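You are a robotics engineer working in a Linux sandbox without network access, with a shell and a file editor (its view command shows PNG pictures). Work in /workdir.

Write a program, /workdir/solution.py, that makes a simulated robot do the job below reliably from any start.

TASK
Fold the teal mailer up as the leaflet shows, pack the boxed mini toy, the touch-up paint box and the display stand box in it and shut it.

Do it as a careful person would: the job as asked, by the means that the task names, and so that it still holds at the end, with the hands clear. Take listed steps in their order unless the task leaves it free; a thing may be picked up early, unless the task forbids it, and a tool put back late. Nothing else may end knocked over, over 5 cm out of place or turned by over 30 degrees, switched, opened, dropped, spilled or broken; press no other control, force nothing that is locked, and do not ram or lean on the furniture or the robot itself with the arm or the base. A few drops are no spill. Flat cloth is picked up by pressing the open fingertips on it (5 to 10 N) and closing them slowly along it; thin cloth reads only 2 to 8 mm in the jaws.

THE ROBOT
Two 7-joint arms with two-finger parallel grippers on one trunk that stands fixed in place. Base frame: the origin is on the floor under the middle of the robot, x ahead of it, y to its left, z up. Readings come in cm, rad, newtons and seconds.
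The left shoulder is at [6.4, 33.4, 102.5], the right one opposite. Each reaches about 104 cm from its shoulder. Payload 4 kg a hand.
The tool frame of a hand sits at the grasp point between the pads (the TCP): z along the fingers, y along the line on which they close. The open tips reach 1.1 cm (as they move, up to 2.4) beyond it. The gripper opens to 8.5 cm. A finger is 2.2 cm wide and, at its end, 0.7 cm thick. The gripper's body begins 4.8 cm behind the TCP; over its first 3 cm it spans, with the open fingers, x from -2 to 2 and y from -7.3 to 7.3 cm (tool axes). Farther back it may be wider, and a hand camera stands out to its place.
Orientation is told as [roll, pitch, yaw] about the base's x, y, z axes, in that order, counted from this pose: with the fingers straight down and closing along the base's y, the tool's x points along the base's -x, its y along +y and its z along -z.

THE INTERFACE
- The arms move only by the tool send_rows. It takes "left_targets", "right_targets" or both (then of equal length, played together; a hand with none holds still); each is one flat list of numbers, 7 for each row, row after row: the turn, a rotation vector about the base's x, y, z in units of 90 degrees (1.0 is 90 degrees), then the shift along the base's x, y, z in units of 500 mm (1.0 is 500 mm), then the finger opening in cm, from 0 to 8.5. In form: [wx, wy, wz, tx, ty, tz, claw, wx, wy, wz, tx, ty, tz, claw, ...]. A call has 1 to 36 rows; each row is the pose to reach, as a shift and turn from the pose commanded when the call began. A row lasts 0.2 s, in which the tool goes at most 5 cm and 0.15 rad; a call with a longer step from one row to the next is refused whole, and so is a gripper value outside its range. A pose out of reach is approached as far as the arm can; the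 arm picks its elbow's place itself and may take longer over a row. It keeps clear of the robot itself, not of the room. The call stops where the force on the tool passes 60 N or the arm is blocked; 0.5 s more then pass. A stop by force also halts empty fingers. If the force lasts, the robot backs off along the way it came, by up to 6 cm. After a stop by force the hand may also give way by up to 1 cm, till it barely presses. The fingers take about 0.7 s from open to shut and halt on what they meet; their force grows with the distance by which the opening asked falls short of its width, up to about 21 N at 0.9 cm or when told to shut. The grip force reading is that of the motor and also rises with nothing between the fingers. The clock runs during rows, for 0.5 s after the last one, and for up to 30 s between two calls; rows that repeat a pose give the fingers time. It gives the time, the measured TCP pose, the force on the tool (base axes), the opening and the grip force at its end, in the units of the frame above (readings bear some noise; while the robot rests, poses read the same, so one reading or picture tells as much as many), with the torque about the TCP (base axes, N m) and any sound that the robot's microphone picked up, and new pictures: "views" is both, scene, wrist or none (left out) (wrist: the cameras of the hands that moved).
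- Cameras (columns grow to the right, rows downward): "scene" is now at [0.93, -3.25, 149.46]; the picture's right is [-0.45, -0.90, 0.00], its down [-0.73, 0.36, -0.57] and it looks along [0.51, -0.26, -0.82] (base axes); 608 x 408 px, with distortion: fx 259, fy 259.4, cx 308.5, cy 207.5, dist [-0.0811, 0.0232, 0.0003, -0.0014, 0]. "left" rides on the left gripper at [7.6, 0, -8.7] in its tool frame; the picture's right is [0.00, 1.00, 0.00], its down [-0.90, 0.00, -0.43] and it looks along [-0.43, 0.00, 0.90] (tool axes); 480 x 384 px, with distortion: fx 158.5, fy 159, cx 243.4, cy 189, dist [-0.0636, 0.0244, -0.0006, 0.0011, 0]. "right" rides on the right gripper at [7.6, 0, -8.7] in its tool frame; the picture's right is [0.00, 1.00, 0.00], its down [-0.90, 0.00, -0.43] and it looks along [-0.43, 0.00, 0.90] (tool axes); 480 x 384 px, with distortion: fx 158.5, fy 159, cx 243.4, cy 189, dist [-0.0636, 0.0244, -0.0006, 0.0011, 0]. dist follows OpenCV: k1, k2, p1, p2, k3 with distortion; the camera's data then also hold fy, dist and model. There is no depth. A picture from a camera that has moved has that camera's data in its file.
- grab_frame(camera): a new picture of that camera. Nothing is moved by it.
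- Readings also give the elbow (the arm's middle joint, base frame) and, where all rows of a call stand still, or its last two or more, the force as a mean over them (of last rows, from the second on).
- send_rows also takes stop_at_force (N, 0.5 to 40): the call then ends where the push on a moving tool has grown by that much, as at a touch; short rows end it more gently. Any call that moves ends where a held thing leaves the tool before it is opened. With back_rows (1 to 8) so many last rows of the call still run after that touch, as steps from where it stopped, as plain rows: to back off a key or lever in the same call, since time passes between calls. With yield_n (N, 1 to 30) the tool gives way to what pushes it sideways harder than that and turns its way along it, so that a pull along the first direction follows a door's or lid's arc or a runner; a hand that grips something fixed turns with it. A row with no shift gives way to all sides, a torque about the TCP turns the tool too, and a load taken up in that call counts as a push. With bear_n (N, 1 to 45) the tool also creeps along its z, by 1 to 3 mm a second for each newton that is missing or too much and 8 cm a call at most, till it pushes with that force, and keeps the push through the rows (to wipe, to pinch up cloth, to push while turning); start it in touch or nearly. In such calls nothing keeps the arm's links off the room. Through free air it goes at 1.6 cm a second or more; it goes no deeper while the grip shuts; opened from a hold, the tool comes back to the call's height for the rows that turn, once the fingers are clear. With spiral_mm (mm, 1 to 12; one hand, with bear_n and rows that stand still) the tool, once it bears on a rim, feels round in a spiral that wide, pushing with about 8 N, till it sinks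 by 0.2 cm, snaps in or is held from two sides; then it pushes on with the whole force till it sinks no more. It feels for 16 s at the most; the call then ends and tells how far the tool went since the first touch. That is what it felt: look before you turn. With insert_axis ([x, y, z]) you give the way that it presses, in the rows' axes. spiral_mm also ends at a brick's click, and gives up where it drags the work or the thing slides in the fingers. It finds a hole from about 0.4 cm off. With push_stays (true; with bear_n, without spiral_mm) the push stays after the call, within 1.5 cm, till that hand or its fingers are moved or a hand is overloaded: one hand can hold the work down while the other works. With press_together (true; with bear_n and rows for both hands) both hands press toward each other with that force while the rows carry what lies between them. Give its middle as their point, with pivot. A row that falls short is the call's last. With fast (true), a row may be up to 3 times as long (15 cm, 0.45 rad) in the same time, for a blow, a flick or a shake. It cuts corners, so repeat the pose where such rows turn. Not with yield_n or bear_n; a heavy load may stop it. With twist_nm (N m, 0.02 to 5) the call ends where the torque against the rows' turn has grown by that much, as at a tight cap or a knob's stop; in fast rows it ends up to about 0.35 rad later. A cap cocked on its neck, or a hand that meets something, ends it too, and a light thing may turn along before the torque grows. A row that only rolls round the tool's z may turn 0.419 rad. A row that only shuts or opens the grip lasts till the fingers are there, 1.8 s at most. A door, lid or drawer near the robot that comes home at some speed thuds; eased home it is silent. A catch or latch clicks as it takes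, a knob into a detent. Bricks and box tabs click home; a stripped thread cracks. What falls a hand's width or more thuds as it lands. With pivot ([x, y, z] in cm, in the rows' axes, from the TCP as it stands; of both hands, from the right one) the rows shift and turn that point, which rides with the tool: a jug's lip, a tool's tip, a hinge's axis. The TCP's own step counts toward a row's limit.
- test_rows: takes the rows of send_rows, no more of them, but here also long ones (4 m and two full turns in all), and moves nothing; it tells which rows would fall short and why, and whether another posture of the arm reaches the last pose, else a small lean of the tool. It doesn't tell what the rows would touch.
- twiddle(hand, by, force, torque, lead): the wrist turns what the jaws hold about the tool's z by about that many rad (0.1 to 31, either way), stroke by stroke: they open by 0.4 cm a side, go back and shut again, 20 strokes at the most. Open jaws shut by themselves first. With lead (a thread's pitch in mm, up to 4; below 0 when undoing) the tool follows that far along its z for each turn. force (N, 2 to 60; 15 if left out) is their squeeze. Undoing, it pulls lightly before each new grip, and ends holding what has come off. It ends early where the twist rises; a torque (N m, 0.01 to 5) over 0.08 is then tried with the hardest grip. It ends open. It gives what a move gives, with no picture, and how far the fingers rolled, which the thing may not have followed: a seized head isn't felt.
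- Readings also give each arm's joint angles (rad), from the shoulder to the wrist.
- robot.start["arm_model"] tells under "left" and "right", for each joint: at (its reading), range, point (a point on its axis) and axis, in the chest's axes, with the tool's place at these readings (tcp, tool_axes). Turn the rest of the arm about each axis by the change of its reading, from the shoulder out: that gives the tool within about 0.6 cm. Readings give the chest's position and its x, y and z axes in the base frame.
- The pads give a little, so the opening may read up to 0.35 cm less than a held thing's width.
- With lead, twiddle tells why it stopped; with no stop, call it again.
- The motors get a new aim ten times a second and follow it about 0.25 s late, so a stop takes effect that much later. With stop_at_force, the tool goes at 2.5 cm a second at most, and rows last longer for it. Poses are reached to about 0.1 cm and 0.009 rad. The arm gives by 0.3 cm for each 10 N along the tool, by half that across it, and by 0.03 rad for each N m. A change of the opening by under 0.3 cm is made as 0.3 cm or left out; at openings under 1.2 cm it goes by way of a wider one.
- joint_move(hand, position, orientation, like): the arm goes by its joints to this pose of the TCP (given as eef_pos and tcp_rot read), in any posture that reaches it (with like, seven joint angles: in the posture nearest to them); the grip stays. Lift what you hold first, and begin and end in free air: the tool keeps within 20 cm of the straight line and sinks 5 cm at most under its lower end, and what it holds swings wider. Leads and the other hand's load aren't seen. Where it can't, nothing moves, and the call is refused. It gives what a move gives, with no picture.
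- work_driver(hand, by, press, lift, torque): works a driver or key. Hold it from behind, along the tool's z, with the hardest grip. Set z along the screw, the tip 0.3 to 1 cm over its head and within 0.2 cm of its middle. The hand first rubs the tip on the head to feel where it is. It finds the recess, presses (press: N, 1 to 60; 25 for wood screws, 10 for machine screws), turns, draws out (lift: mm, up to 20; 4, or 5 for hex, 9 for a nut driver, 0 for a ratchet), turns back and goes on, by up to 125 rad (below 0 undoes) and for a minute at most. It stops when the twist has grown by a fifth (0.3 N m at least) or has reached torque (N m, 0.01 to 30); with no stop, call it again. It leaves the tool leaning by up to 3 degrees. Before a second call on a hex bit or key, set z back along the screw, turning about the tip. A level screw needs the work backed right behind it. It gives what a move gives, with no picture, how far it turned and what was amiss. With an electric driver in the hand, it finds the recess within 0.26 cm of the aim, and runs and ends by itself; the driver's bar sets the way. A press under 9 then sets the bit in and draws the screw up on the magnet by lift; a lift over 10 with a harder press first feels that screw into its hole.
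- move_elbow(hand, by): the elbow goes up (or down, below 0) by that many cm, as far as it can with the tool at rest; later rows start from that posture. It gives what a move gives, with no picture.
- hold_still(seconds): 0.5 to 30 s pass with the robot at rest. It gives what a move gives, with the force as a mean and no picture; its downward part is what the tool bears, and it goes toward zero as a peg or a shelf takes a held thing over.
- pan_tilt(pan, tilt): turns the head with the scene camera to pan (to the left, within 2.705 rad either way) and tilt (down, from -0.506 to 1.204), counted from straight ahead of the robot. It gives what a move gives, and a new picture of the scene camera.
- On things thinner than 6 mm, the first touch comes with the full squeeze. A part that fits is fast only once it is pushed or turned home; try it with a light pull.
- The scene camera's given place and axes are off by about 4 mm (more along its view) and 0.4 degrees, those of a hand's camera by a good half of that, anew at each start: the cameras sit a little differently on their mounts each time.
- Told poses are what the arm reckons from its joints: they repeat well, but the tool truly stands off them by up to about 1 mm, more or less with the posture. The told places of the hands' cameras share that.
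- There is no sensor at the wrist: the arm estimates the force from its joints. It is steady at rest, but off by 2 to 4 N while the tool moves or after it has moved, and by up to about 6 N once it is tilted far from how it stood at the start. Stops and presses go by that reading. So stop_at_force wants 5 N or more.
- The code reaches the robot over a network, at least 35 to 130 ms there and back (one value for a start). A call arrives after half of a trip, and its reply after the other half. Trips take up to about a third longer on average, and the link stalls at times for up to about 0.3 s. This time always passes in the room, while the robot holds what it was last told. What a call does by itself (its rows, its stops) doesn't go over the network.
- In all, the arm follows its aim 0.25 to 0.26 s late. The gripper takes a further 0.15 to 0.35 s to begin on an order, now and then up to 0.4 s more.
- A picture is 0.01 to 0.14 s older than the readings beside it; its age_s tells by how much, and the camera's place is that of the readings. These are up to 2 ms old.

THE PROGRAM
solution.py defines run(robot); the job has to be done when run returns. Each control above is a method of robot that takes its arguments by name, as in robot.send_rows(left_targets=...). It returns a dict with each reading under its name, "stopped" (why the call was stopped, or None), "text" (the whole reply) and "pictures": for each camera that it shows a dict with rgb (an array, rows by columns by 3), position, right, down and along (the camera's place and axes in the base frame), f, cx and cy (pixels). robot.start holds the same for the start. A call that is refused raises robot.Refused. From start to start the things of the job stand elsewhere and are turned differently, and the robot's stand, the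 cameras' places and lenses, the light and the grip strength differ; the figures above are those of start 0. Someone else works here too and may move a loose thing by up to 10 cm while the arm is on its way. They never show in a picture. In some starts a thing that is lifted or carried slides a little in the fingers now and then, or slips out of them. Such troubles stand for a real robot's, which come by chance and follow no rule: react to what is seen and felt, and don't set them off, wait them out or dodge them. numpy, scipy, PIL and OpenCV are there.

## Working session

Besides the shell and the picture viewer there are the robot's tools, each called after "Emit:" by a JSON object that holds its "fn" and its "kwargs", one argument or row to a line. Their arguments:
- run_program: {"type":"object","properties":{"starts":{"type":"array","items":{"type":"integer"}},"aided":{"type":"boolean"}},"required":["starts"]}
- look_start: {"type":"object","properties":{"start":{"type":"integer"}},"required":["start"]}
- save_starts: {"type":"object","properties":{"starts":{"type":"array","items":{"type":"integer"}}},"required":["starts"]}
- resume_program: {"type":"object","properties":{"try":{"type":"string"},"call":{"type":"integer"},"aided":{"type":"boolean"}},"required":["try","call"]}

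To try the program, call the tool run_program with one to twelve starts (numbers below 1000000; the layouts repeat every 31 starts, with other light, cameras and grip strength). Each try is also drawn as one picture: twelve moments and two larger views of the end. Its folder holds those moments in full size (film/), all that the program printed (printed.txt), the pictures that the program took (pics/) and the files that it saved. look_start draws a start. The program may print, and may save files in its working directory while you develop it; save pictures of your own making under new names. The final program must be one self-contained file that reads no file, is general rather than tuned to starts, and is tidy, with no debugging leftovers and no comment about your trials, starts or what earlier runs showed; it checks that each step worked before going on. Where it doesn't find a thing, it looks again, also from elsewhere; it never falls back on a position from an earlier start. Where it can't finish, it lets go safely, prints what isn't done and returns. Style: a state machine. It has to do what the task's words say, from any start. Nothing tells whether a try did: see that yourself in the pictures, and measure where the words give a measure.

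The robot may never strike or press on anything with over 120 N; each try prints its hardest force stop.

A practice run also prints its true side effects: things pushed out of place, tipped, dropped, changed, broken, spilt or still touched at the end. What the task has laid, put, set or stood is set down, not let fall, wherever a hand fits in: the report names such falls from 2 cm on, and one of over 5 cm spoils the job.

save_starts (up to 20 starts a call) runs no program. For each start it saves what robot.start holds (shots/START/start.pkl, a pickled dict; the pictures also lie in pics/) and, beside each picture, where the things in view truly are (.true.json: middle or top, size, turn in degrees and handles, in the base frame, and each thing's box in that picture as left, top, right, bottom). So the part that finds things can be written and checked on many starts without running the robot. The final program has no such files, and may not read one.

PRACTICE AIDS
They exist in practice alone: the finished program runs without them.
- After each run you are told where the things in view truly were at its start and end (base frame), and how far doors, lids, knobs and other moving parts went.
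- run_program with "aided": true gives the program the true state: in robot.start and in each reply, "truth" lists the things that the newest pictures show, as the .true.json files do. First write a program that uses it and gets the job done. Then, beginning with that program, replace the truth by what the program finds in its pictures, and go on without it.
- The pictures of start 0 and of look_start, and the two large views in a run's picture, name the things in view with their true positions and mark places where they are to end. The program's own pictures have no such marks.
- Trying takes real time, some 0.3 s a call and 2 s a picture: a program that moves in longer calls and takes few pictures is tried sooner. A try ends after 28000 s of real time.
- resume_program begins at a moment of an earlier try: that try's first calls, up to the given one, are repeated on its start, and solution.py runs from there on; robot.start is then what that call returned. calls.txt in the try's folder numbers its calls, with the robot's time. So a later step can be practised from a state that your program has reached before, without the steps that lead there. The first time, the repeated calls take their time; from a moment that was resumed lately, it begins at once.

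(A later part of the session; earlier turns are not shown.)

View /workdir/tmp/a.png

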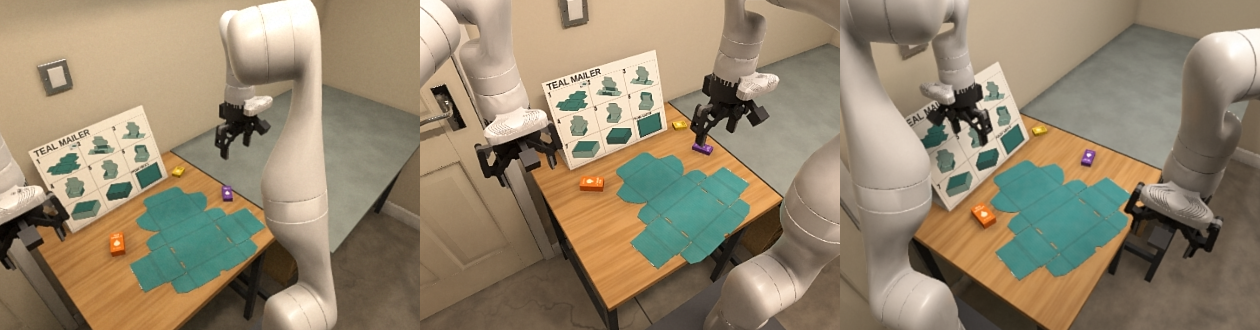

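```bash
cd /workdir && wc -l src/*.py && cat src/a_geom.py src/c_moves.py
```

```text
  302 src/a_geom.py
  351 src/b_vision.py
  232 src/c_moves.py
  187 src/d_plan.py
  166 src/e_hands.py
  621 src/f_job.py
 1859 total
"""Fold the teal mailer as its leaflet shows, pack the three small boxes in it and shut it.

Lengths are in cm and angles in degrees. The mailer's frame has its origin on the table under the
middle of the base, x to the right and y toward the lid. A side is +1 (right) or -1 (left) and
names both a side of the mailer and the hand that works there.
"""
import re
from collections import Counter, namedtuple
from contextlib import suppress
from itertools import product

import cv2
import numpy as np
from scipy.optimize import least_squares, minimize
from scipy.spatial.transform import Rotation

TABLE_Z = 74.0
SIDES = (1, -1)
HAND = {1: 'right', -1: 'left'}
CAMERAS = ('scene', 'right', 'left')
ITEMS = {'boxed mini toy': (4.2, 7.5, 2.6),
         'touch-up paint box': (3.6, 7.0, 1.8),
         'display stand box': (3.6, 5.0, 1.6)}


class Trouble(Exception):
    """A step did not go as it should."""


# ---------------------------------------------------------------- geometry

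def vec(*values):
    return np.array(values if len(values) > 1 else values[0], float)


def cos(angle):
    return np.cos(np.radians(angle))


def sin(angle):
    return np.sin(np.radians(angle))


def wrap(angle):
    return (angle + 180) % 360 - 180


def bearing(v):
    return np.degrees(np.arctan2(v[1], v[0]))


def length(v):
    return np.linalg.norm(v, axis=-1)


def turn(axis, angle):
    """Rotation matrix about a unit axis."""
    x, y, z = axis
    k = np.array([[0, -z, y], [z, 0, -x], [-y, x, 0]])
    return np.eye(3) + sin(angle) * k + (1 - cos(angle)) * k @ k


def rx(angle):
    return turn((1, 0, 0), angle)


def ry(angle):
    return turn((0, 1, 0), angle)


def rz(angle):
    return turn((0, 0, 1), angle)


def rotvec(matrix):
    return Rotation.from_matrix(matrix).as_rotvec()


def box_corners(low, high):
    return vec(list(product(*zip(low, high))))


def box_distance(points, low, high):
    """Signed distance of points from an axis-parallel box."""
    gap = np.maximum(np.subtract(low, points), np.subtract(points, high))
    return length(np.maximum(gap, 0)) + np.minimum(gap.max(axis=-1), 0)


# A hand's pose: the point between its fingertips, its axes and its opening.
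Pose = namedtuple('Pose', 'p R w')


class Frame:
    """A place and heading on the table top."""

    def __init__(self, x, y, yaw):
        self.x, self.y, self.yaw = x, y, yaw
        self.origin = vec(x, y, TABLE_Z)
        self.R = rz(yaw)

    def to_base(self, points):
        return np.asarray(points, float) @ self.R.T + self.origin

    def from_base(self, points):
        return (np.asarray(points, float) - self.origin) @ self.R

    def place(self, pose):
        return Pose(self.to_base(pose.p), self.R @ pose.R, pose.w)

    def moved(self, dx, dy, dyaw=0):
        return Frame(*self.to_base((dx, dy, 0))[:2], self.yaw + dyaw)

    def toward(self, other, share):
        x, y, _ = self.origin + share * (other.origin - self.origin)
        return Frame(x, y, self.yaw + share * wrap(other.yaw - self.yaw))

    def apart(self, other, radius=10):
        """How far a point at this radius goes from one frame to the other, at most."""
        return length(self.origin - other.origin) + radius * np.radians(abs(wrap(self.yaw - other.yaw)))


# ---------------------------------------------------------------- the mailer

def rectangle(x0, x1, y0, y1):
    return [(x0, y0), (x1, y0), (x1, y1), (x0, y1)]


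def cut_blank():
    """For each panel: its parent, a point of its crease, the way it points from there, its outline."""
    flap = [(7.7, 24.3), (7.7, 28.5), (7.2, 29.5), (6.2, 29.9)]
    wing = [(8.2, 12.5), (9.9, 13.1), (11.5, 14.4), (12.8, 16.1), (13.6, 17.9), (13.6, 21.6), (8.2, 23.5)]
    ear = [(9, 6.45), (14.7, 6.45), (14.7, 10.75), (12, 12.25), (9, 12.25)]
    panels = {'base': (None, None, None, rectangle(-9.3, 9.3, -6.15, 6.15)),
              'front': ('base', (0, -6.15), (0, -1), rectangle(-9, 9, -12.4, -6.15)),
              'back': ('base', (0, 6.15), (0, 1), rectangle(-9, 9, 6.15, 12.4)),
              'lid': ('back', (0, 12.4), (0, 1), rectangle(-8.2, 8.2, 12.4, 24.3)),
              'flap': ('lid', (0, 24.3), (0, 1), flap + [(-x, y) for x, y in flap[::-1]])}
    for s in SIDES:
        for name, parent, x, outline in (
                ('front ear', 'front', 9, [(x, -y) for x, y in ear]),
                ('back ear', 'back', 9, ear),
                ('outer', 'base', 9.3, rectangle(9.3, 15.65, -6.15, 6.15)),
                ('top', ('outer', s), 15.65, rectangle(15.65, 16.3, -5.9, 5.9)),
                ('inner', ('top', s), 16.3, [(16.3, -5.8), (22.52, -5.6), (22.52, 5.6), (16.3, 5.8)]),
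                ('wing', 'lid', 8.2, wing)):
            panels[name, s] = (parent, (s * x, 0), (s, 0), vec(outline) * (s, 1))
    return {name: (*panel[:3], np.c_[panel[3], np.full(len(panel[3]), HALF_CARD)])
            for name, panel in panels.items()}


HALF_CARD = 0.125
PANELS = cut_blank()


def fold(angles):
    """The outlines of all panels, in the mailer's frame, with the creases at these angles.
    With 'rocked', the blank lies on its back wall and lid, and its base stands off the table."""
    rock, back = rx(-angles.get('back', 0) * angles.get('rocked', 0)), vec(0, 6.15, HALF_CARD)
    placed, outlines = {None: (rock, back - rock @ back)}, {}
    for name, (parent, hinge, way, outline) in PANELS.items():
        R, t = placed[parent]
        if angles.get(name):
            point, bend = vec(*hinge, HALF_CARD), turn((way[1], -way[0], 0), angles[name])
            R, t = R @ bend, t + R @ (point - bend @ point)
        placed[name] = R, t
        outlines[name] = outline @ R.T + t
    return outlines


def cover(outline, step=1.0):
    """Points all over a convex outline."""
    middle, points = outline.mean(axis=0), []
    rings = int(length(outline - middle).max() / step / 1.5) + 1
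    for ring in np.arange(1, rings + 1) / rings:
        corners = middle + ring * (outline - middle)
        for a, b in zip(corners, np.roll(corners, -1, axis=0)):
            points.append(np.linspace(a, b, int(length(b - a) / step) + 1, endpoint=False))
    return np.vstack(points + [middle])


def item_corners(size):
    return box_corners((-size[0] / 2, -size[1] / 2, 0), (size[0] / 2, size[1] / 2, size[2]))


# ---------------------------------------------------------------- the robot's body

READING_AXES = np.diag([-1.0, 1.0, -1.0])
FINGERS_DOWN = np.diag([1.0, -1.0, -1.0])
WRIST_BEHIND_TCP = 31.0
REACH = (25.5, 72.5)
EASY_POSTURE = vec(-0.5, 0.6, -0.7, 1.8, -0.3, 0.9, 1.0)


def tip_length(width):
    """How far the fingertips stand out beyond the TCP."""
    return np.sqrt(5.715 ** 2 - (min(width, 8.5) / 2 - 0.51) ** 2) - 3.215


def tool_axes(roll_pitch_yaw):
    return Rotation.from_euler('xyz', roll_pitch_yaw).as_matrix() @ READING_AXES


def aim(camera, toward=0, lean=0, side=1):
    """Fingers down with the camera on that bearing, then the wrist leant over toward a bearing.
    For side -1 it is the mirror image."""
    if side < 0:
        camera, toward = 180 - camera, 180 - toward
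    return turn((-sin(toward), cos(toward), 0), lean) @ rz(camera) @ FINGERS_DOWN


def unaim(R):
    """The camera's bearing and the lean, as a level vector, of a hand's axes."""
    toward, lean = bearing(-R[:, 2]), np.degrees(np.arccos(np.clip(-R[2, 2], -1, 1)))
    return bearing(turn((-sin(toward), cos(toward), 0), -lean) @ R[:, 0]), lean * vec(cos(toward), sin(toward))


def wrist_of(pose):
    return pose.p - pose.R[:, 2] * (WRIST_BEHIND_TCP + tip_length(pose.w))


def hand_boxes(width):
    """Boxes around the parts of a hand, in tool axes from the fingertips: (lows, highs)."""
    half, parts = width / 2, []
    for x, y0, y1, u0, u1 in ((1.1, half, half + 0.7, 0, 0.7), (1.1, half, half + 1.3, 0.7, 4),
                              (2, half, min(7.3, half + 3.3), 4, 5.6),
                              (2, 0.6 * half, np.clip(half + 3.3, 4.9, 7.3), 5.6, 7.2)):
        parts += [(-x, x, y0, y1, u0, u1), (-x, x, -y1, -y0, u0, u1)]
    knuckle = 6.3 + min(1, half / 3)
    parts += [(-2, 2, -knuckle, knuckle, 7.2, 11), (-3.75, 3.75, -4.2, 4.2, 9, 15), (-6, -3, -2.5, 2.5, 10, 15),
              (3, 9.5, -2.3, 2.3, 10, 14), (0, 8, -4.5, 4.5, 15, 19.5), (-4.5, 4.5, -4.5, 4.5, 15, 35)]
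    x0, x1, y0, y1, u0, u1 = vec(parts).T
    return np.c_[x0, y0, -u1], np.c_[x1, y1, -u0]


BOX_GRID = vec(list(product((0, 0.5, 1), (0, 0.5, 1), (0, 0.25, 0.5, 0.75, 1))))


def hand_points(pose):
    """Points on each box of a hand: boxes by points by 3."""
    low, high = hand_boxes(pose.w)
    return (low[:, None] + BOX_GRID * (high - low)[:, None]) @ pose.R.T + pose.p


def hand_gap(pose, points):
    local = (points - pose.p) @ pose.R
    local = local[length(local + (0, 0, 15)) < 28]
    return box_distance(local[:, None], *hand_boxes(pose.w)).min() if len(local) else 20.0


def load_gap(pose, points):
    """How far points are from an item in the fingers, however it is turned."""
    offset = points - pose.p
    return np.maximum(length(offset[:, :2]) - 4.3, np.abs(offset[:, 2]) - 1.5).min()


class Arm:
    """Kinematics of one arm, in the base frame."""

    def __init__(self, start, hand):
        model, chest = start['arm_model'][hand], vec(start['chest position'])
        self.zero = vec(model['at'])
        self.low, self.high = vec(model['range']).T
        self.points = vec(model['point']) + chest
        self.axes = vec(model['axis']) / length(vec(model['axis']))[:, None]
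        self.tcp = vec(model['tcp']) + chest
        self.R = tool_axes(start[hand + '_tcp_rot'])
        self.shoulder = self.points[1]

    def forward(self, joints):
        """The TCP, the tool's axes, and each joint's place and axis."""
        R, t, places, axes = np.eye(3), np.zeros(3), [], []
        for point, axis, angle in zip(self.points, self.axes, np.degrees(joints - self.zero)):
            places.append(R @ point + t)
            axes.append(R @ axis)
            step = turn(axis, angle)
            R, t = R @ step, t + R @ (point - step @ point)
        return R @ self.tcp + t, R @ self.R, vec(places), vec(axes)

    def inverse(self, pose, joints):
        """Joint angles for a pose, going on from the given ones, and the error that is left."""
        goal, joints = pose.p - pose.R[:, 2] * tip_length(pose.w), vec(joints)
        for attempt in range(25):
            tcp, R, places, axes = self.forward(joints)
            error = np.r_[(goal - tcp) / 30, rotvec(pose.R @ R.T)]
            if attempt and np.abs(error).max() < 2e-3:
                break
            jacobian = np.vstack([np.cross(axes, tcp - places).T / 30, axes.T])
            ease = 0.1 * (EASY_POSTURE - joints) * (0, 0, 1, 0, 0.5, 0, 0.2) * (attempt < 3)
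            step = ease + jacobian.T @ np.linalg.solve(jacobian @ jacobian.T + 2e-3 * np.eye(6), error - jacobian @ ease)
            joints += step / max(1, np.abs(step).max() / 0.4)
            joints[1::2] = np.clip(joints[1::2], self.low[1::2], self.high[1::2])
        return joints, np.abs(error).max()

    def links(self, joints, count=10):
        """Points along the upper arm and the forearm."""
        places = self.forward(vec(joints))[2]
        return np.vstack([np.linspace(places[1], places[3], count), np.linspace(places[3], places[5], count)])

    def margin(self, wrists):
        """How far these places of the wrist lie inside the arm's reach."""
        distance = length(wrists - self.shoulder)
        return np.minimum(distance - REACH[0], REACH[1] - distance)


# ---------------------------------------------------------------- the moves, in the mailer's frame
# Folded card springs back by over a third, so each crease is bent well past square and held there.

# A finger's way round a crease, the seconds that it stays, and its way back.
Stroke = namedtuple('Stroke', 'side out seconds back')
# Fingertips that pin the card to the table, and how far they are sent into it.
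Pin = namedtuple('Pin', 'side pose depth')

UPRIGHT_GRIP = aim(90, -90, 22)
LID_HINGE = vec(0, 6.275, 6.375)
LID_LENGTH = 11.9


def edge_at(point, R, width=0, across=0, along=0):
    """The pose that puts an edge of the fingertips, so far off in the tool's x and y, at a point."""
    return Pose(vec(point) - R[:, 0] * across - R[:, 1] * along, R, width)


def lowest_edge_at(point, R, width=0):
    return edge_at(point, R, width, -1.1 * np.sign(R[2, 0]) * (abs(R[2, 0]) > 0.05))


def raised(pose, height):
    return pose._replace(p=pose.p + (0, 0, height))


def pin_for_drag(s):
    return Pin(s, lowest_edge_at((4 * s, 3, 0), aim(180, 0, 35, s), 4), 0.6)


def pin_back_wall(s):
    return Pin(s, lowest_edge_at((4 * s, 10.2, 0), aim(90, 0, 35, s)), 1.8)


def pin_base(s):
    return Pin(s, lowest_edge_at((3.7 * s, 3.7, 0), aim(180, 0, 40, s)), 1.8)


def pin_side(s):
    return Pin(s, lowest_edge_at((19.2 * s, 0, 0), aim(140, -40, 30, s), 6.5), 1.8)


def swing_stroke(s):
    """Gets under the overhanging front edge and swings the base up, which breaks the back crease."""
    R = aim(90, -90, 25)

    def at(angle, radius=17):
        return edge_at((5 * s, 6.15 - radius * cos(angle), 0.13 + radius * sin(angle)), R, across=1.1)
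    out = [edge_at((5 * s, -14, -2.8), R, across=1.1), at(-9.5, 17.6), at(-3, 17.4), at(5, 17.3)]
    return Stroke(s, out + [at(a) for a in (15, 30, 45, 60, 68)], 4, [at(a) for a in (60, 45, 30, 15)] + [at(15, 22)])


def front_stroke(s, start=0, most=150):
    """Gets under the overhanging front wall, or behind it if it is up already, and bends it over."""
    R = aim(90, -90, 25)

    def at(angle, radius=5):
        y, z = -6.15 - radius * cos(angle) - 0.13 * sin(angle), 0.13 + radius * sin(angle) - 0.13 * cos(angle)
        return edge_at((np.interp(angle, (20, 70), (5, 3.6)) * s, y, z), R, across=1.1)
    if start < 35:
        out = [edge_at((5 * s, -14, -2.8), R, across=1.1), at(-29, 5.9), at(-10, 5.3), at(5, 5.2), at(20, 5.1)]
    else:
        out = [at(start - 22, 8.5), at(start - 22)]
    out += [at(a) for a in (45, 70, 90, 115, 130, most) if a > start - 20]
    return Stroke(s, out, 7, [at(a) for a in (125, 105, 85, 65)] + [at(60, 9)])


def behind_wing(s, angle, radius=14):
    point = (11.7 * s, 6.15 + radius * cos(angle) + 0.9 * sin(angle), radius * sin(angle) - 0.2 * cos(angle))
    return edge_at(point, aim(180, 0, 28, s), across=1.1)


def back_stroke(s, start, most=165):
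    """Raises the back wall by the lid's wing, slides down onto the wall itself and bends it over."""
    def on_wall(angle, x, radius):
        point = (x * s, 6.85 + radius * cos(angle) + 0.13 * sin(angle), radius * sin(angle) - 0.13 * cos(angle))
        return edge_at(point, aim(180, 25, 25, s), across=-1.1)
    out = [behind_wing(s, start - 8, 17.5)] + [behind_wing(s, a) for a in np.linspace(start - 8, 118, 8)]
    out += [on_wall(128, 11, 13), on_wall(136, 7.5, 11), on_wall(142, 5, 8), on_wall(146, 4, 5.5), on_wall(most, 4, 5.5)]
    back = [on_wall(146, 4, 5.5), on_wall(138, 5, 8), on_wall(130, 7.5, 11), on_wall(122, 11, 13)]
    return Stroke(s, out, 7, back + [behind_wing(s, a) for a in (110, 95, 80, 70)] + [behind_wing(s, 70, 18)])


def nudge_stroke(s, start):
    """Sets the back wall square again after its ears have pushed it out."""
    out = [behind_wing(s, start - 10, 18), behind_wing(s, start - 10), behind_wing(s, 85), behind_wing(s, 94)]
    return Stroke(s, out, 2, [behind_wing(s, 72), behind_wing(s, 72, 18)])


def ear_stroke(s, wall, wall_angle=85):
    """Sweeps an ear round its crease. At the back the hand leans far, to keep clear of the lid and its wing."""
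    hinge = 6.2 + 1.8 * cos(wall_angle)

    def at(angle, radius=4.2):
        x, y = (9 + radius * cos(angle)) * s, hinge - radius * sin(angle)
        if wall == 'front':
            return Pose(vec(x, -y, 2.8), aim(180, 0, 5, s), 0)
        toward, lean, z = (np.interp(angle, (0, 45, 95), steps) for steps in ((-10, -35, -68), (55, 50, 43), (3.2, 3.6, 3.9)))
        return Pose(vec(x, y, z), aim(toward + 180, toward, lean, s), 0)
    out = [at(-38, 9), at(-60, 6.6), at(-30, 4.6), at(0, 4.4)] if wall == 'back' else [at(-46, 6.4), at(-27, 5.3), at(0, 4.7)]
    out += [at(20, 4.4)] + [at(a) for a in (45, 70, 95, 115, 133)]
    return Stroke(s, out, 5, [at(a) for a in (115, 95, 70, 45)] + [at(30, 7)])


def wing_stroke(s):
    def at(angle, radius=4.3):
        toward = np.interp(angle, (30, 60, 90, 115, 138), (0, -10, -25, -42, -60))
        return Pose(vec((8.2 + radius * cos(angle)) * s, 6.5 - radius * sin(angle), 11.3), aim(150, toward, 55, s), 0)
    out = [at(-25, 8.5), at(-32, 4.9)] + [at(a) for a in (-10, 15, 40, 65, 90, 105, 120, 135)]
    return Stroke(s, out, 5, [at(a) for a in (115, 95, 75, 55)] + [at(50, 8)])


def on_front_wall(s, width=0, y=-6.25, lean=36):
    return Pose(vec(3.7 * s, y, 4.0), aim(180, 0, lean, s), width)


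def tipped(s, angle, pivot):
    """The grip on the front wall, with the blank tipped about a line on that hand's side."""
    pose, R, line = on_front_wall(s), ry(angle * s), vec(pivot * s, 0, 0)
    return Pose(line + R @ (pose.p - line), R @ pose.R, 0)


def side_wall_paths(s):
    """A finger's ways to go under a side's strip, to lift it, to stand it up and to roll it inward."""
    def finger(x, z, width=0, outward=10, forward=22):
        return edge_at((x * s, 0, z), ry(outward * s) @ aim(90, -90, forward), width, along=-s * width / 2)

    def lifting(angle, outward, forward, radius=11.4):
        return finger(9.3 + radius * cos(angle) + 0.9 * sin(angle), radius * sin(angle) - 0.6 * cos(angle), 0, outward, forward)

    def rolling(angle):
        x = 9 + 4.8 * cos(angle) + (0.825 if angle < 180 else 0.125) * sin(angle)
        width = np.clip(9.5 - x + min(1.3, (270 - angle) / 40), 0.9, 6.6)
        return finger(x, 6.4 + 4.8 * sin(angle) - 0.15 * cos(angle), width)
    return ([finger(26, 2, 0, 40, 0), finger(21.3, 1.8, 0, 40, 0)],
            [lifting(15, 40, 0, 11.8), lifting(25, 40, 0, 11.6)],
            [lifting(*a) for a in ((35, 40, 4), (45, 40, 8), (60, 33, 14), (75, 22, 19), (92, 10, 22))],
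            [rolling(a) for a in range(105, 256, 15)] + [on_side_wall(s, 1.5)])


def on_side_wall(s, width, rock=0):
    return Pose(vec(8.98 * s, 0, 2), ry(rock * s) @ UPRIGHT_GRIP, width)


def over_side_wall(s, z):
    return lowest_edge_at((8.6 * s, 0, z), UPRIGHT_GRIP)


def on_side_top(s, z):
    """One fingertip on top of a side wall, clear of the lid."""
    R = aim(90, 0, 40, s)
    return edge_at((9.15 * s, -2, z), R, 3, along=1.5 * np.sign(R[2, 1]))


def on_lid(lid, distance):
    return LID_HINGE + distance * vec(0, -sin(lid), cos(lid))


def on_flap(lid, flap, distance):
    return on_lid(lid, LID_LENGTH) + distance * vec(0, -sin(lid + flap), cos(lid + flap))


def flap_grip(s, lid, flap, width=0, distance=2.6):
    return Pose(on_flap(lid, flap, distance) + (3.5 * s, 0, 0), rx(lid + flap) @ aim(180, 0, 30, s), width)


def flap_path(s):
    return [flap_grip(s, -flap / 12, flap) for flap in np.linspace(0, 92, 7)]


def tuck_paths(s):
    """One finger bends the flap in and the other brings the lid down, till the flap is behind the
    front wall; then the second finger alone presses the lid home."""
    def both(lid, flap, lean=0, width=None):
        front = on_flap(lid, flap, 3.2) + HALF_CARD * vec(0, cos(lid + flap), sin(lid + flap))
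        across, normal = vec(0, cos(lean), sin(lean)), vec(0, cos(lid), sin(lid))
        width = width or ((LID_HINGE - front) @ normal + HALF_CARD) / (across @ normal)
        return Pose(front + across * width / 2 + (3 * s, 0, 0), rx(lean) @ aim(180, 0, 0, s), width)

    def rear(lid, distance):
        point = on_lid(lid, distance) + HALF_CARD * vec(0, cos(lid), sin(lid)) + (3 * s, 0, 0)
        return Pose(point - 4 * vec(0, cos(10), sin(10)), rx(10) @ aim(180, 0, 0, s), 8)
    start = both(0, 45, width=6)
    bend = [raised(start, 3), both(0, 55, width=6), both(0, 80, width=5), both(0, 100, width=4)]
    lower = [both(lid, 110) for lid in (5, 15, 25, 35, 45)] + [both(55, 110, 3), both(62, 110, 9)]
    enter = [both(67, 108, 13), both(71, 106, 16)]
    return bend + lower, enter, [rear(72, 6.5), rear(78, 7), rear(84, 7.5), rear(90, 8), rear(92, 8)]


def in_mailer(x, z, width=0, y=0.1):
    return Pose(vec(x, y, z), UPRIGHT_GRIP, width)


def poses_of(*parts):
    """(side, pose) for all poses of strokes, pins and (side, poses) pairs."""
    poses = []
    for part in parts:
        if isinstance(part, Stroke):
            poses += [(part.side, pose) for pose in part.out + part.back]
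        elif isinstance(part, Pin):
            poses.append((part.side, part.pose))
        else:
            poses += [(part[0], pose) for pose in part[1]]
    return poses


def front_work(s):
    return poses_of(swing_stroke(s), front_stroke(s), pin_back_wall(-s), pin_base(-s))


def back_work(s):
    return poses_of(back_stroke(s, 25), nudge_stroke(s, 78), pin_side(-s))


def wall_work(_=None):
    return [pose for s in SIDES for pose in poses_of(
        ear_stroke(s, 'back'), ear_stroke(s, 'front'), pin_side(s), (s, [on_front_wall(s)]),
        (s, sum(side_wall_paths(s), [])))]


def wing_work(s):
    return poses_of(wing_stroke(s), (-s, [on_front_wall(-s)]))


def flap_work(s):
    return poses_of((s, flap_path(s) + [flap_grip(s, 0, 0, 5, 8)]), (-s, [on_front_wall(-s)]))


def tuck_work(s):
    return poses_of((s, sum(tuck_paths(s), [])), (-s, [on_side_top(-s, 6)]))
```

```bash
cd /workdir && cat src/d_plan.py src/e_hands.py
```

```text
# ---------------------------------------------------------------- planning

# Boxes around the blank, (half width, least y, greatest y), and around it and the fingers that fold it.
LOW_PARTS = ((23, -6.2, 6.2), (14.7, -12.4, 12.4))
FLAT_PARTS = LOW_PARTS + ((13.6, 0, 24), (7.7, 0, 30))
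WORK_PARTS = LOW_PARTS + ((27, -1.5, 1.5), (17, -10, 12.4))

ARMS_APART = 14
TRUNK = (-30, -24), (13, 24)

Grasp = namedtuple('Grasp', 'side pose width')


def footprint_gap(frames, parts, points):
    """For each point, its least distance from these parts of the mailer at any of these places."""
    return np.min([box_distance(frame.from_base(points)[..., :2], (-x, y0), (x, y1))
                   for frame in frames for x, y0, y1 in parts], axis=0)


def way_between(start, end):
    return [start.toward(end, share) for share in np.linspace(0, 1, int(start.apart(end, 23) / 5) + 2)]


class Planner:
    """Chooses places for the mailer and the items, and the hands that work on them."""

    def __init__(self, arms, table):
        self.arms, self.table, self.known = arms, table, {}

    def room(self, poses, origins, yaw):
        """For each place of a frame: by how much these (side, pose) are in reach, clear of the leaflet,
        and away from under the other arm."""
        R, origins = rz(yaw), np.atleast_2d(origins)[:, None]
        wrists = vec([wrist_of(pose) for _, pose in poses]) @ R.T + origins
        cameras = vec([pose.p + pose.R @ (5, 0, -12) for _, pose in poses]) @ R.T + origins
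        sides = vec([side for side, _ in poses])
        rooms = [self.table.gap(wrists) - 6, self.table.gap(cameras) - 6, box_distance(wrists[..., :2], *TRUNK)]
        for s in set(sides):
            arm, own = self.arms[s], wrists[:, sides == s]
            span, other = (own.mean(axis=1, keepdims=True) - arm.shoulder)[..., :2], (wrists[:, sides != s] - arm.shoulder)[..., :2]
            share = np.clip((other * span).sum(axis=-1) / length(span) ** 2, 0, 1)
            rooms += [arm.margin(own), (length(other - share[..., None] * span) - ARMS_APART) / 2]
        return np.hstack(rooms).min(axis=1)

    def room_for(self, work, side, origins, yaw):
        if (work, side) not in self.known:
            self.known[work, side] = work(side)
        return self.room(self.known[work, side], origins, yaw)

    def either(self, work, origins, yaw):
        return np.maximum(*(self.room_for(work, s, origins, yaw) for s in SIDES))

    def best_side(self, work, frame):
        return max(SIDES, key=lambda s: self.room_for(work, s, frame.origin, frame.yaw)[0])

    def support(self, points, origins, yaw):
        points = np.c_[points, np.zeros(len(points))] @ rz(yaw).T + np.atleast_2d(origins)[:, None]
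        return self.table.inside(points).min(axis=1)

    def wall_room(self, origins, yaw):
        resting = list(product((-9.3, 9.3), (-6.2, 6.2))) + [(-19.8, 0), (19.8, 0)]
        return np.min([self.room_for(wall_work, 0, origins, yaw), self.either(back_work, origins, yaw),
                       2 * self.support(resting, origins, yaw) - 3], axis=0)

    def lid_room(self, origins, yaw):
        resting = list(product((-9.3, 9.3), (-6.2, 6.2)))
        return np.min([self.room_for(wing_work, s, origins, yaw) for s in SIDES]
                      + [self.either(work, origins, yaw) for work in (flap_work, tuck_work)]
                      + [2 * self.support(resting, origins, yaw) - 2], axis=0)

    def work_place(self, start, room, items):
        """The place on the table with the best room that is near the start and disturbs few items."""
        table, ranked = self.table, []
        grid = list(product(np.arange(12, table.width - 11, 2), np.arange(7, 32, 2), [0]))
        origins = table.frame.to_base(grid)
        for yaw in start.yaw + np.arange(-110, 111, 5):
            if abs(wrap(yaw - table.frame.yaw)) < 80:
                score = np.minimum(room(origins, yaw), 4) - 0.04 * length(origins - start.origin) - 0.02 * abs(yaw - start.yaw)
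                ranked += [(score[i], Frame(*origins[i, :2], yaw)) for i in np.argsort(-score)[:25]]
        ranked = sorted(ranked, key=lambda entry: -entry[0])[:120]
        return max(ranked, key=lambda entry: entry[0] - sum(
            cost for corners, cost in items if self.in_the_way(start, entry[1], corners)))[1]

    @staticmethod
    def in_the_way(start, end, corners):
        return min(footprint_gap(way_between(start, end), LOW_PARTS, corners).min(),
                   footprint_gap([end], WORK_PARTS, corners).min()) < 1.0

    def short_of_edge(self, frame, side):
        """How much farther the blank has to stick out over the table's front for a finger to get under it."""
        return self.table.frame.from_base(frame.to_base([(5 * side + dx, -9.8, 0) for dx in (-1.5, 1.5)]))[:, 1].max()

    def edge_place(self, start, items, enough=4):
        """Where along the table's front the blank is to overhang, and the hand that goes under it."""
        options = []
        for side, slide in product(SIDES, np.arange(-30, 31, 2)):
            short = self.short_of_edge(start, side)
            shift = self.table.frame.R @ (slide, np.clip(0, -short - 3, -short - 0.6), 0)
            frame = Frame(start.x + shift[0], start.y + shift[1], start.yaw)
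            room = min(self.room_for(front_work, side, frame.origin, frame.yaw)[0],
                       self.support([(-3.7 * side, 3.7), (-4 * side, 10.2), (0, 20)], frame.origin, frame.yaw)[0] - 1.2)
            upset = sum(footprint_gap(way_between(start, frame)[1:], FLAT_PARTS, c).min() < 0.5 for c in items)
            options.append((min(room, enough) - 0.1 * length(shift) - upset, frame, side))
        return max(options, key=lambda option: option[0])[1:]

    def look_pose(self, side, frame, scenery):
        """A pose beside the mailer from which the hand's camera sees it and the head's view stays free."""
        beside = bearing(frame.origin) - 100 * side

        def at(way):
            return Pose(frame.origin + vec(22 * cos(way), 22 * sin(way), 17), aim(way + 180, way, 38), 0)

        def score(way):
            room = min(self.room([(side, at(way))], (0, 0, 0), 0)[0], hand_gap(at(way), scenery), 5)
            return room - 0.06 * abs(way - beside)
        return at(max(beside + np.arange(-60, 61, 6), key=score))

    def aside(self, side, points):
        """A pose near a hand's own shoulder that keeps clear of these points."""
        poses = [Pose(vec(x, -side * y, TABLE_Z + 27), aim(side * 45), 0) for x, y in ((38, 36), (33, 42), (30, 50))]
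        return max(poses, key=lambda pose: min(hand_gap(pose, points), 8))

    def grasps(self, item, leans, scenery, any_way=False):
        """The ways to take an item, in its own frame, that are in reach and clear: (room, grasp), best first."""
        options = []
        headings = range(0, 360, 90) if any_way else (90, 270)
        for side, heading, lean in product(SIDES, headings, leans):
            width = item.size[0] if heading % 180 else item.size[1]
            for skew, spare in product((0, -14, 14) if any_way else (0,), (3.5, 2, 1)):
                low = max(0.3 + 1.1 * sin(lean), item.size[2] - 1.3)
                pose = Pose(vec(0, 0, low), aim(heading + skew, heading + skew + 180, lean), min(8.5, width + spare))
                room = self.hand_room(side, item.frame.place(pose))
                if room > -1 and pose.w > width + 0.9 + abs(skew) / 20:
                    room = min(room, 4 * hand_gap(item.frame.place(pose), scenery), 3)
                    penalty = abs(skew) / 20 + 0.5 * (width > item.size[0]) + 0.3 * (3.5 - spare) + lean / 100
                    penalty += length(item.frame.origin - self.arms[side].shoulder) / 12
                    options.append((room - penalty, room, Grasp(side, pose, width)))
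        return [option[1:] for option in sorted(options, key=lambda option: -option[0]) if option[1] > 0]

    def hand_room(self, side, pose):
        """The room of one pose in the base frame; the camera must not point at the arm's own shoulder."""
        home = bearing(self.arms[side].shoulder - wrist_of(pose))
        return min(self.room([(side, pose)], (0, 0, 0), 0)[0], (abs(wrap(unaim(pose.R)[0] - home)) - 35) / 5)

    def packing_grasp(self, item, mailer, scenery):
        """(room, grasp) of the best way to take an item so that it can go straight into the mailer."""
        for room, grasp in self.grasps(item, (22,), scenery):
            inside = min(self.hand_room(grasp.side, mailer.place(in_mailer(x, z, 4)))
                         for x, z in ((-2.5, 1), (2.5, 1), (0, 10)))
            if inside > 0:
                return min(room, inside), grasp
        return -1, None

    def parking(self, item, others, keep_out, mailer, scenery, later):
        """(grasp, place) to set an item down out of the way, where it can be packed from later; or None.
        The scenery is what stands about now, 'later' what will when the item is packed."""
        table, corners = self.table, cover(item_corners(item.size)[[0, 2, 6, 4]], 3)
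        spots = table.frame.to_base(list(product(np.arange(3, table.width, 2), np.arange(3, table.depth, 2), [0])))

        def free(points):
            return np.min([keep_out(points), table.inside(points), table.gap(points)]
                          + [length(points - other.frame.origin) - 5 for other in others], axis=0)
        space = free(spots) - 3
        order = [i for i in np.argsort(0.08 * length(spots - item.frame.origin) - np.minimum(space, 2.5)) if space[i] > -1]
        options, grasps = [], self.grasps(item, (0, 22, 32, 40, 48), scenery, True)
        for side in SIDES:
            shoulder = self.arms[side].shoulder
            near = [spots[i] for i in order if length((spots[i] - shoulder)[:2]) < 78]
            for room, grasp in [option for option in grasps if option[1].side == side][:2]:
                found = []
                for spot, offset in product(near[:60:2], (0, -35, 35, -70, 70, 110, -110)):
                    place = Frame(*spot[:2], bearing(spot - shoulder) + offset - unaim(square(grasp.pose).R)[0])
                    pose = place.place(square(grasp.pose))
                    fit = min(self.hand_room(side, pose), free(place.to_base(corners)).min(), 3)
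                    if fit > max([0] + found):
                        fit = min(fit, 4 * hand_gap(pose, scenery), self.packing_grasp(item._replace(frame=place), mailer, later)[0])
                        found.append(fit)
                        options.append((min(fit, 2) + room / 2 - length(spot - item.frame.origin) / 20, fit, grasp, place))
        return max((option for option in options if option[1] > 0.5), key=lambda option: option[0], default=(None,) * 4)[2:]


def square(pose):
    """A grasp pose, in the item's frame, once the jaws have turned the item square to them."""
    heading = unaim(pose.R)[0]
    return pose._replace(R=rz(round(heading / 90) * 90 - heading) @ pose.R)


# ---------------------------------------------------------------- driving the arms

class Hands:
    """Moves the two hands through poses in the base frame and keeps their readings."""

    def __init__(self, robot):
        self.robot, self.readings, self.clicks = robot, dict(robot.start), 0
        self.arms = {s: Arm(robot.start, HAND[s]) for s in SIDES}
        self.sent = {s: self.measured(s, min(8.5, self.read(s, 'gripper_width'))) for s in SIDES}

    def read(self, side, name):
        return self.readings[HAND[side] + '_' + name]

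    def measured(self, side, width):
        R = tool_axes(self.read(side, 'tcp_rot'))
        return Pose(vec(self.read(side, 'eef_pos')) + R[:, 2] * tip_length(width), R, width)

    def take_in(self, reply):
        self.readings.update(reply)
        self.clicks += sum(line.count('click') for line in reply['text'].splitlines() if line.startswith('heard'))

    def wait(self, seconds):
        self.take_in(self.robot.hold_still(seconds=seconds))

    def rows(self, paths, step):
        """The paths cut into rows, with the hands passing their n-th poses together."""
        rows = {s: [self.sent[s]] for s in paths}
        for goals in zip(*paths.values()):
            legs = [(rows[s][-1], goal, rotvec(goal.R @ rows[s][-1].R.T)) for s, goal in zip(paths, goals)]
            count = 1 + int(max(max(length(b.p - a.p) / step, length(spin) / min(0.12, 0.04 + step / 20),
                                    abs(b.w - a.w) / 2) for a, b, spin in legs))
            for s, (a, b, spin) in zip(paths, legs):
                rows[s] += [Pose(a.p + share * (b.p - a.p), Rotation.from_rotvec(share * spin).as_matrix() @ a.R,
                                 a.w + share * (b.w - a.w)) for share in np.arange(1, count + 1) / count]
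        return {s: poses[1:] for s, poses in rows.items()}

    def row(self, side, pose):
        start = self.sent[side]
        shift = pose.p - pose.R[:, 2] * tip_length(pose.w) - start.p + start.R[:, 2] * tip_length(start.w)
        return np.r_[rotvec(pose.R @ start.R.T) / (np.pi / 2), shift / 50, np.clip(pose.w, 0, 8.5)]

    def move(self, paths, step=3.5, touch=None):
        """Plays {side: poses}. With 'touch' it ends at that force and tells so. A stop for what has left
        the fingers is passed over, as the callers check their grips; any other stop is trouble."""
        rows = self.rows(paths, step)
        options, lead = {'stop_at_force': touch} if touch else {}, next(iter(rows))
        while rows[lead]:
            batch = {s: poses[:36] for s, poses in rows.items()}
            targets = {HAND[s] + '_targets': np.concatenate([self.row(s, pose) for pose in poses]).tolist()
                       for s, poses in batch.items()}
            self.take_in(self.robot.send_rows(**targets, **options))
            stopped = self.readings['stopped'] or ''
            row = re.search(r'row (\d+)', stopped)
            done = int(row.group(1)) if row else len(batch[lead])
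            self.sent.update({s: poses[:done][-1] for s, poses in batch.items()})
            if stopped:
                self.resync(SIDES if 'limit' in stopped else rows)
            if 'left the' in stopped:
                return self.move({s: poses[done:] or poses[-1:] for s, poses in rows.items()}, step, touch)
            if stopped and touch and length(self.force(lead)) < 40:
                return True
            if stopped or any(self.lag(s) > 0.7 + length(self.force(s)) / 11 for s in rows):
                self.resync(rows)
                raise Trouble(stopped or 'a hand fell short of its goal')
            rows = {s: poses[done:] for s, poses in rows.items()}
        return False

    def force(self, side):
        return vec(self.read(side, 'contact_force'))

    def lag(self, side):
        sent, now = self.sent[side], self.measured(side, self.sent[side].w)
        return length(sent.p - now.p) + 3 * length(rotvec(sent.R @ now.R.T))

    def resync(self, sides):
        for s in sides:
            self.sent[s] = self.measured(s, self.sent[s].w)

    def grip(self, side, width):
        """Sets the opening with the fingertips in place, and returns the opening reached."""
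        self.move({side: [self.sent[side]._replace(w=width)] * 5})
        return self.read(side, 'gripper_width')

    def solids(self):
        """Boxes, by their corners, around both hands and arms."""
        boxes = []
        for s in SIDES:
            hand = self.measured(s, self.read(s, 'gripper_width'))
            boxes += [box_corners(low - 0.6, high + 0.6) @ hand.R.T + hand.p for low, high in zip(*hand_boxes(hand.w))]
            boxes += [box_corners(p - 5.5, p + 5.5) for p in self.arms[s].links(self.read(s, 'joint angles'))]
        return boxes

    def routes(self, side, goal, detours):
        """Ways up, across and down to a goal, the lowest and straightest first."""
        start = self.sent[side]
        (heading, lean), (end_heading, end_lean) = unaim(start.R), unaim(goal.R)
        spin = wrap(end_heading - heading)
        spin = min((spin, spin - np.copysign(360, spin)), key=lambda way: self.strain(side, goal, way) + abs(way) / 400)
        least = max(min(start.p[2], goal.p[2]), TABLE_Z + 3.5)
        heights = [least] + [TABLE_Z + z for z in (9, 14, 20, 27, 33) if TABLE_Z + z > least + 1]
        for height, via, haste in product(heights, [[]] + [[point] for point in detours], (1, 0.4, 2.5)):
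            corners = vec([(*start.p[:2], max(start.p[2], height))] + [(*point[:2], height) for point in via]
                          + [(*goal.p[:2], max(goal.p[2], height))])
            gone = np.r_[0, np.cumsum(length(np.diff(corners, axis=0)) + 0.01)]
            route = []
            for share in np.linspace(0, 1, 2 + int(max(gone[-1] / 4, abs(spin) / 18, length(end_lean - lean) / 12))):
                turned = share if haste == 1 else np.interp(share, (0, 1 / (1 + haste), 1), (0, haste / (1 + haste), 1))
                tilt = lean + turned * (end_lean - lean)
                point = vec([np.interp(share * gone[-1], gone, column) for column in corners.T])
                route.append(Pose(point, aim(heading + turned * spin, bearing(tilt), length(tilt)),
                                  goal.w if share > 0.5 else start.w))
            yield route + [goal]

    def strain(self, side, goal, spin):
        """How far the wrist's joints would pass their limits, if the camera swung by this much on the way."""
        start, arm, joints, worst = self.sent[side], self.arms[side], self.read(side, 'joint angles'), 0
        (heading, lean), end_lean = unaim(start.R), unaim(goal.R)[1]
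        for share in np.linspace(0, 1, 3 + int(abs(spin) / 40))[1:]:
            tilt = lean + share * (end_lean - lean)
            R = aim(heading + share * spin, bearing(tilt), length(tilt))
            joints = arm.inverse(Pose(start.p + share * (goal.p - start.p), R, goal.w), joints)[0]
            worst = max(0, abs(joints[6]) - 2.7, abs(joints[4]) - 2.7)
        return 3 * worst

    def other_arm_gap(self, side, pose):
        other, links = self.sent[-side], self.arms[-side].links(self.read(-side, 'joint angles'))
        return min(hand_gap(pose, hand_points(other).reshape(-1, 3)), hand_gap(pose, links) - 5.5)

    def plan(self, side, goal, scenery, table, detours=(), loaded=False):
        """The first route that keeps 2 cm from the scenery, the leaflet and the other arm, or else the one
        that comes nearest to that. A loaded hand keeps low and over the table, in case its load slips."""
        links = self.arms[-side].links(self.read(-side, 'joint angles'))
        scenery = np.vstack([scenery, hand_points(self.sent[-side]).reshape(-1, 3)])

        def gap(pose):
            gaps = [hand_gap(pose, scenery), hand_gap(pose, links) - 5.5, table.gap(hand_points(pose)).min()]
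            return min(gaps + ([load_gap(pose, scenery), table.inside(pose.p) - 2] if loaded else []))

        ends, best = [(pose, gap(pose)) for pose in (self.sent[side], goal)], (np.inf, None)
        for route in self.routes(side, goal, detours):
            shortfall = loaded * 0.15 * max(0, route[1].p[2] - max(end.p[2] for end, _ in ends))
            for pose in self.rows({side: route}, 3)[side]:
                wanted = min([2] + [clear + 0.25 * length(pose.p - end.p) - 0.3 for end, clear in ends])
                shortfall = max(shortfall, wanted - gap(pose), -1 - self.arms[side].margin(wrist_of(pose)))
                if shortfall > best[0] - 0.1:
                    break
            else:
                best = shortfall, route
                if not shortfall:
                    break
        return best[1]

    def twisted(self, side):
        """Whether an arm's shoulder or wrist has swung over to the side where its joints soon run out."""
        joints = vec(self.read(side, 'joint angles'))
        return joints[1] < 0 or np.abs(joints).max() > 2.75 or (joints[5] < -0.2 and abs(joints[4]) > 1.6)

    def unwind(self, side, pose):
        """Takes a hand to a pose in free air by its joints, in an easy posture."""
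        place = {'position': (pose.p - pose.R[:, 2] * tip_length(self.sent[side].w)).tolist(),
                 'orientation': Rotation.from_matrix(pose.R @ READING_AXES).as_euler('xyz').tolist()}
        with suppress(self.robot.Refused):
            self.take_in(self.robot.joint_move(hand=HAND[side], like=EASY_POSTURE.tolist(), **place))
            self.resync([side])
```

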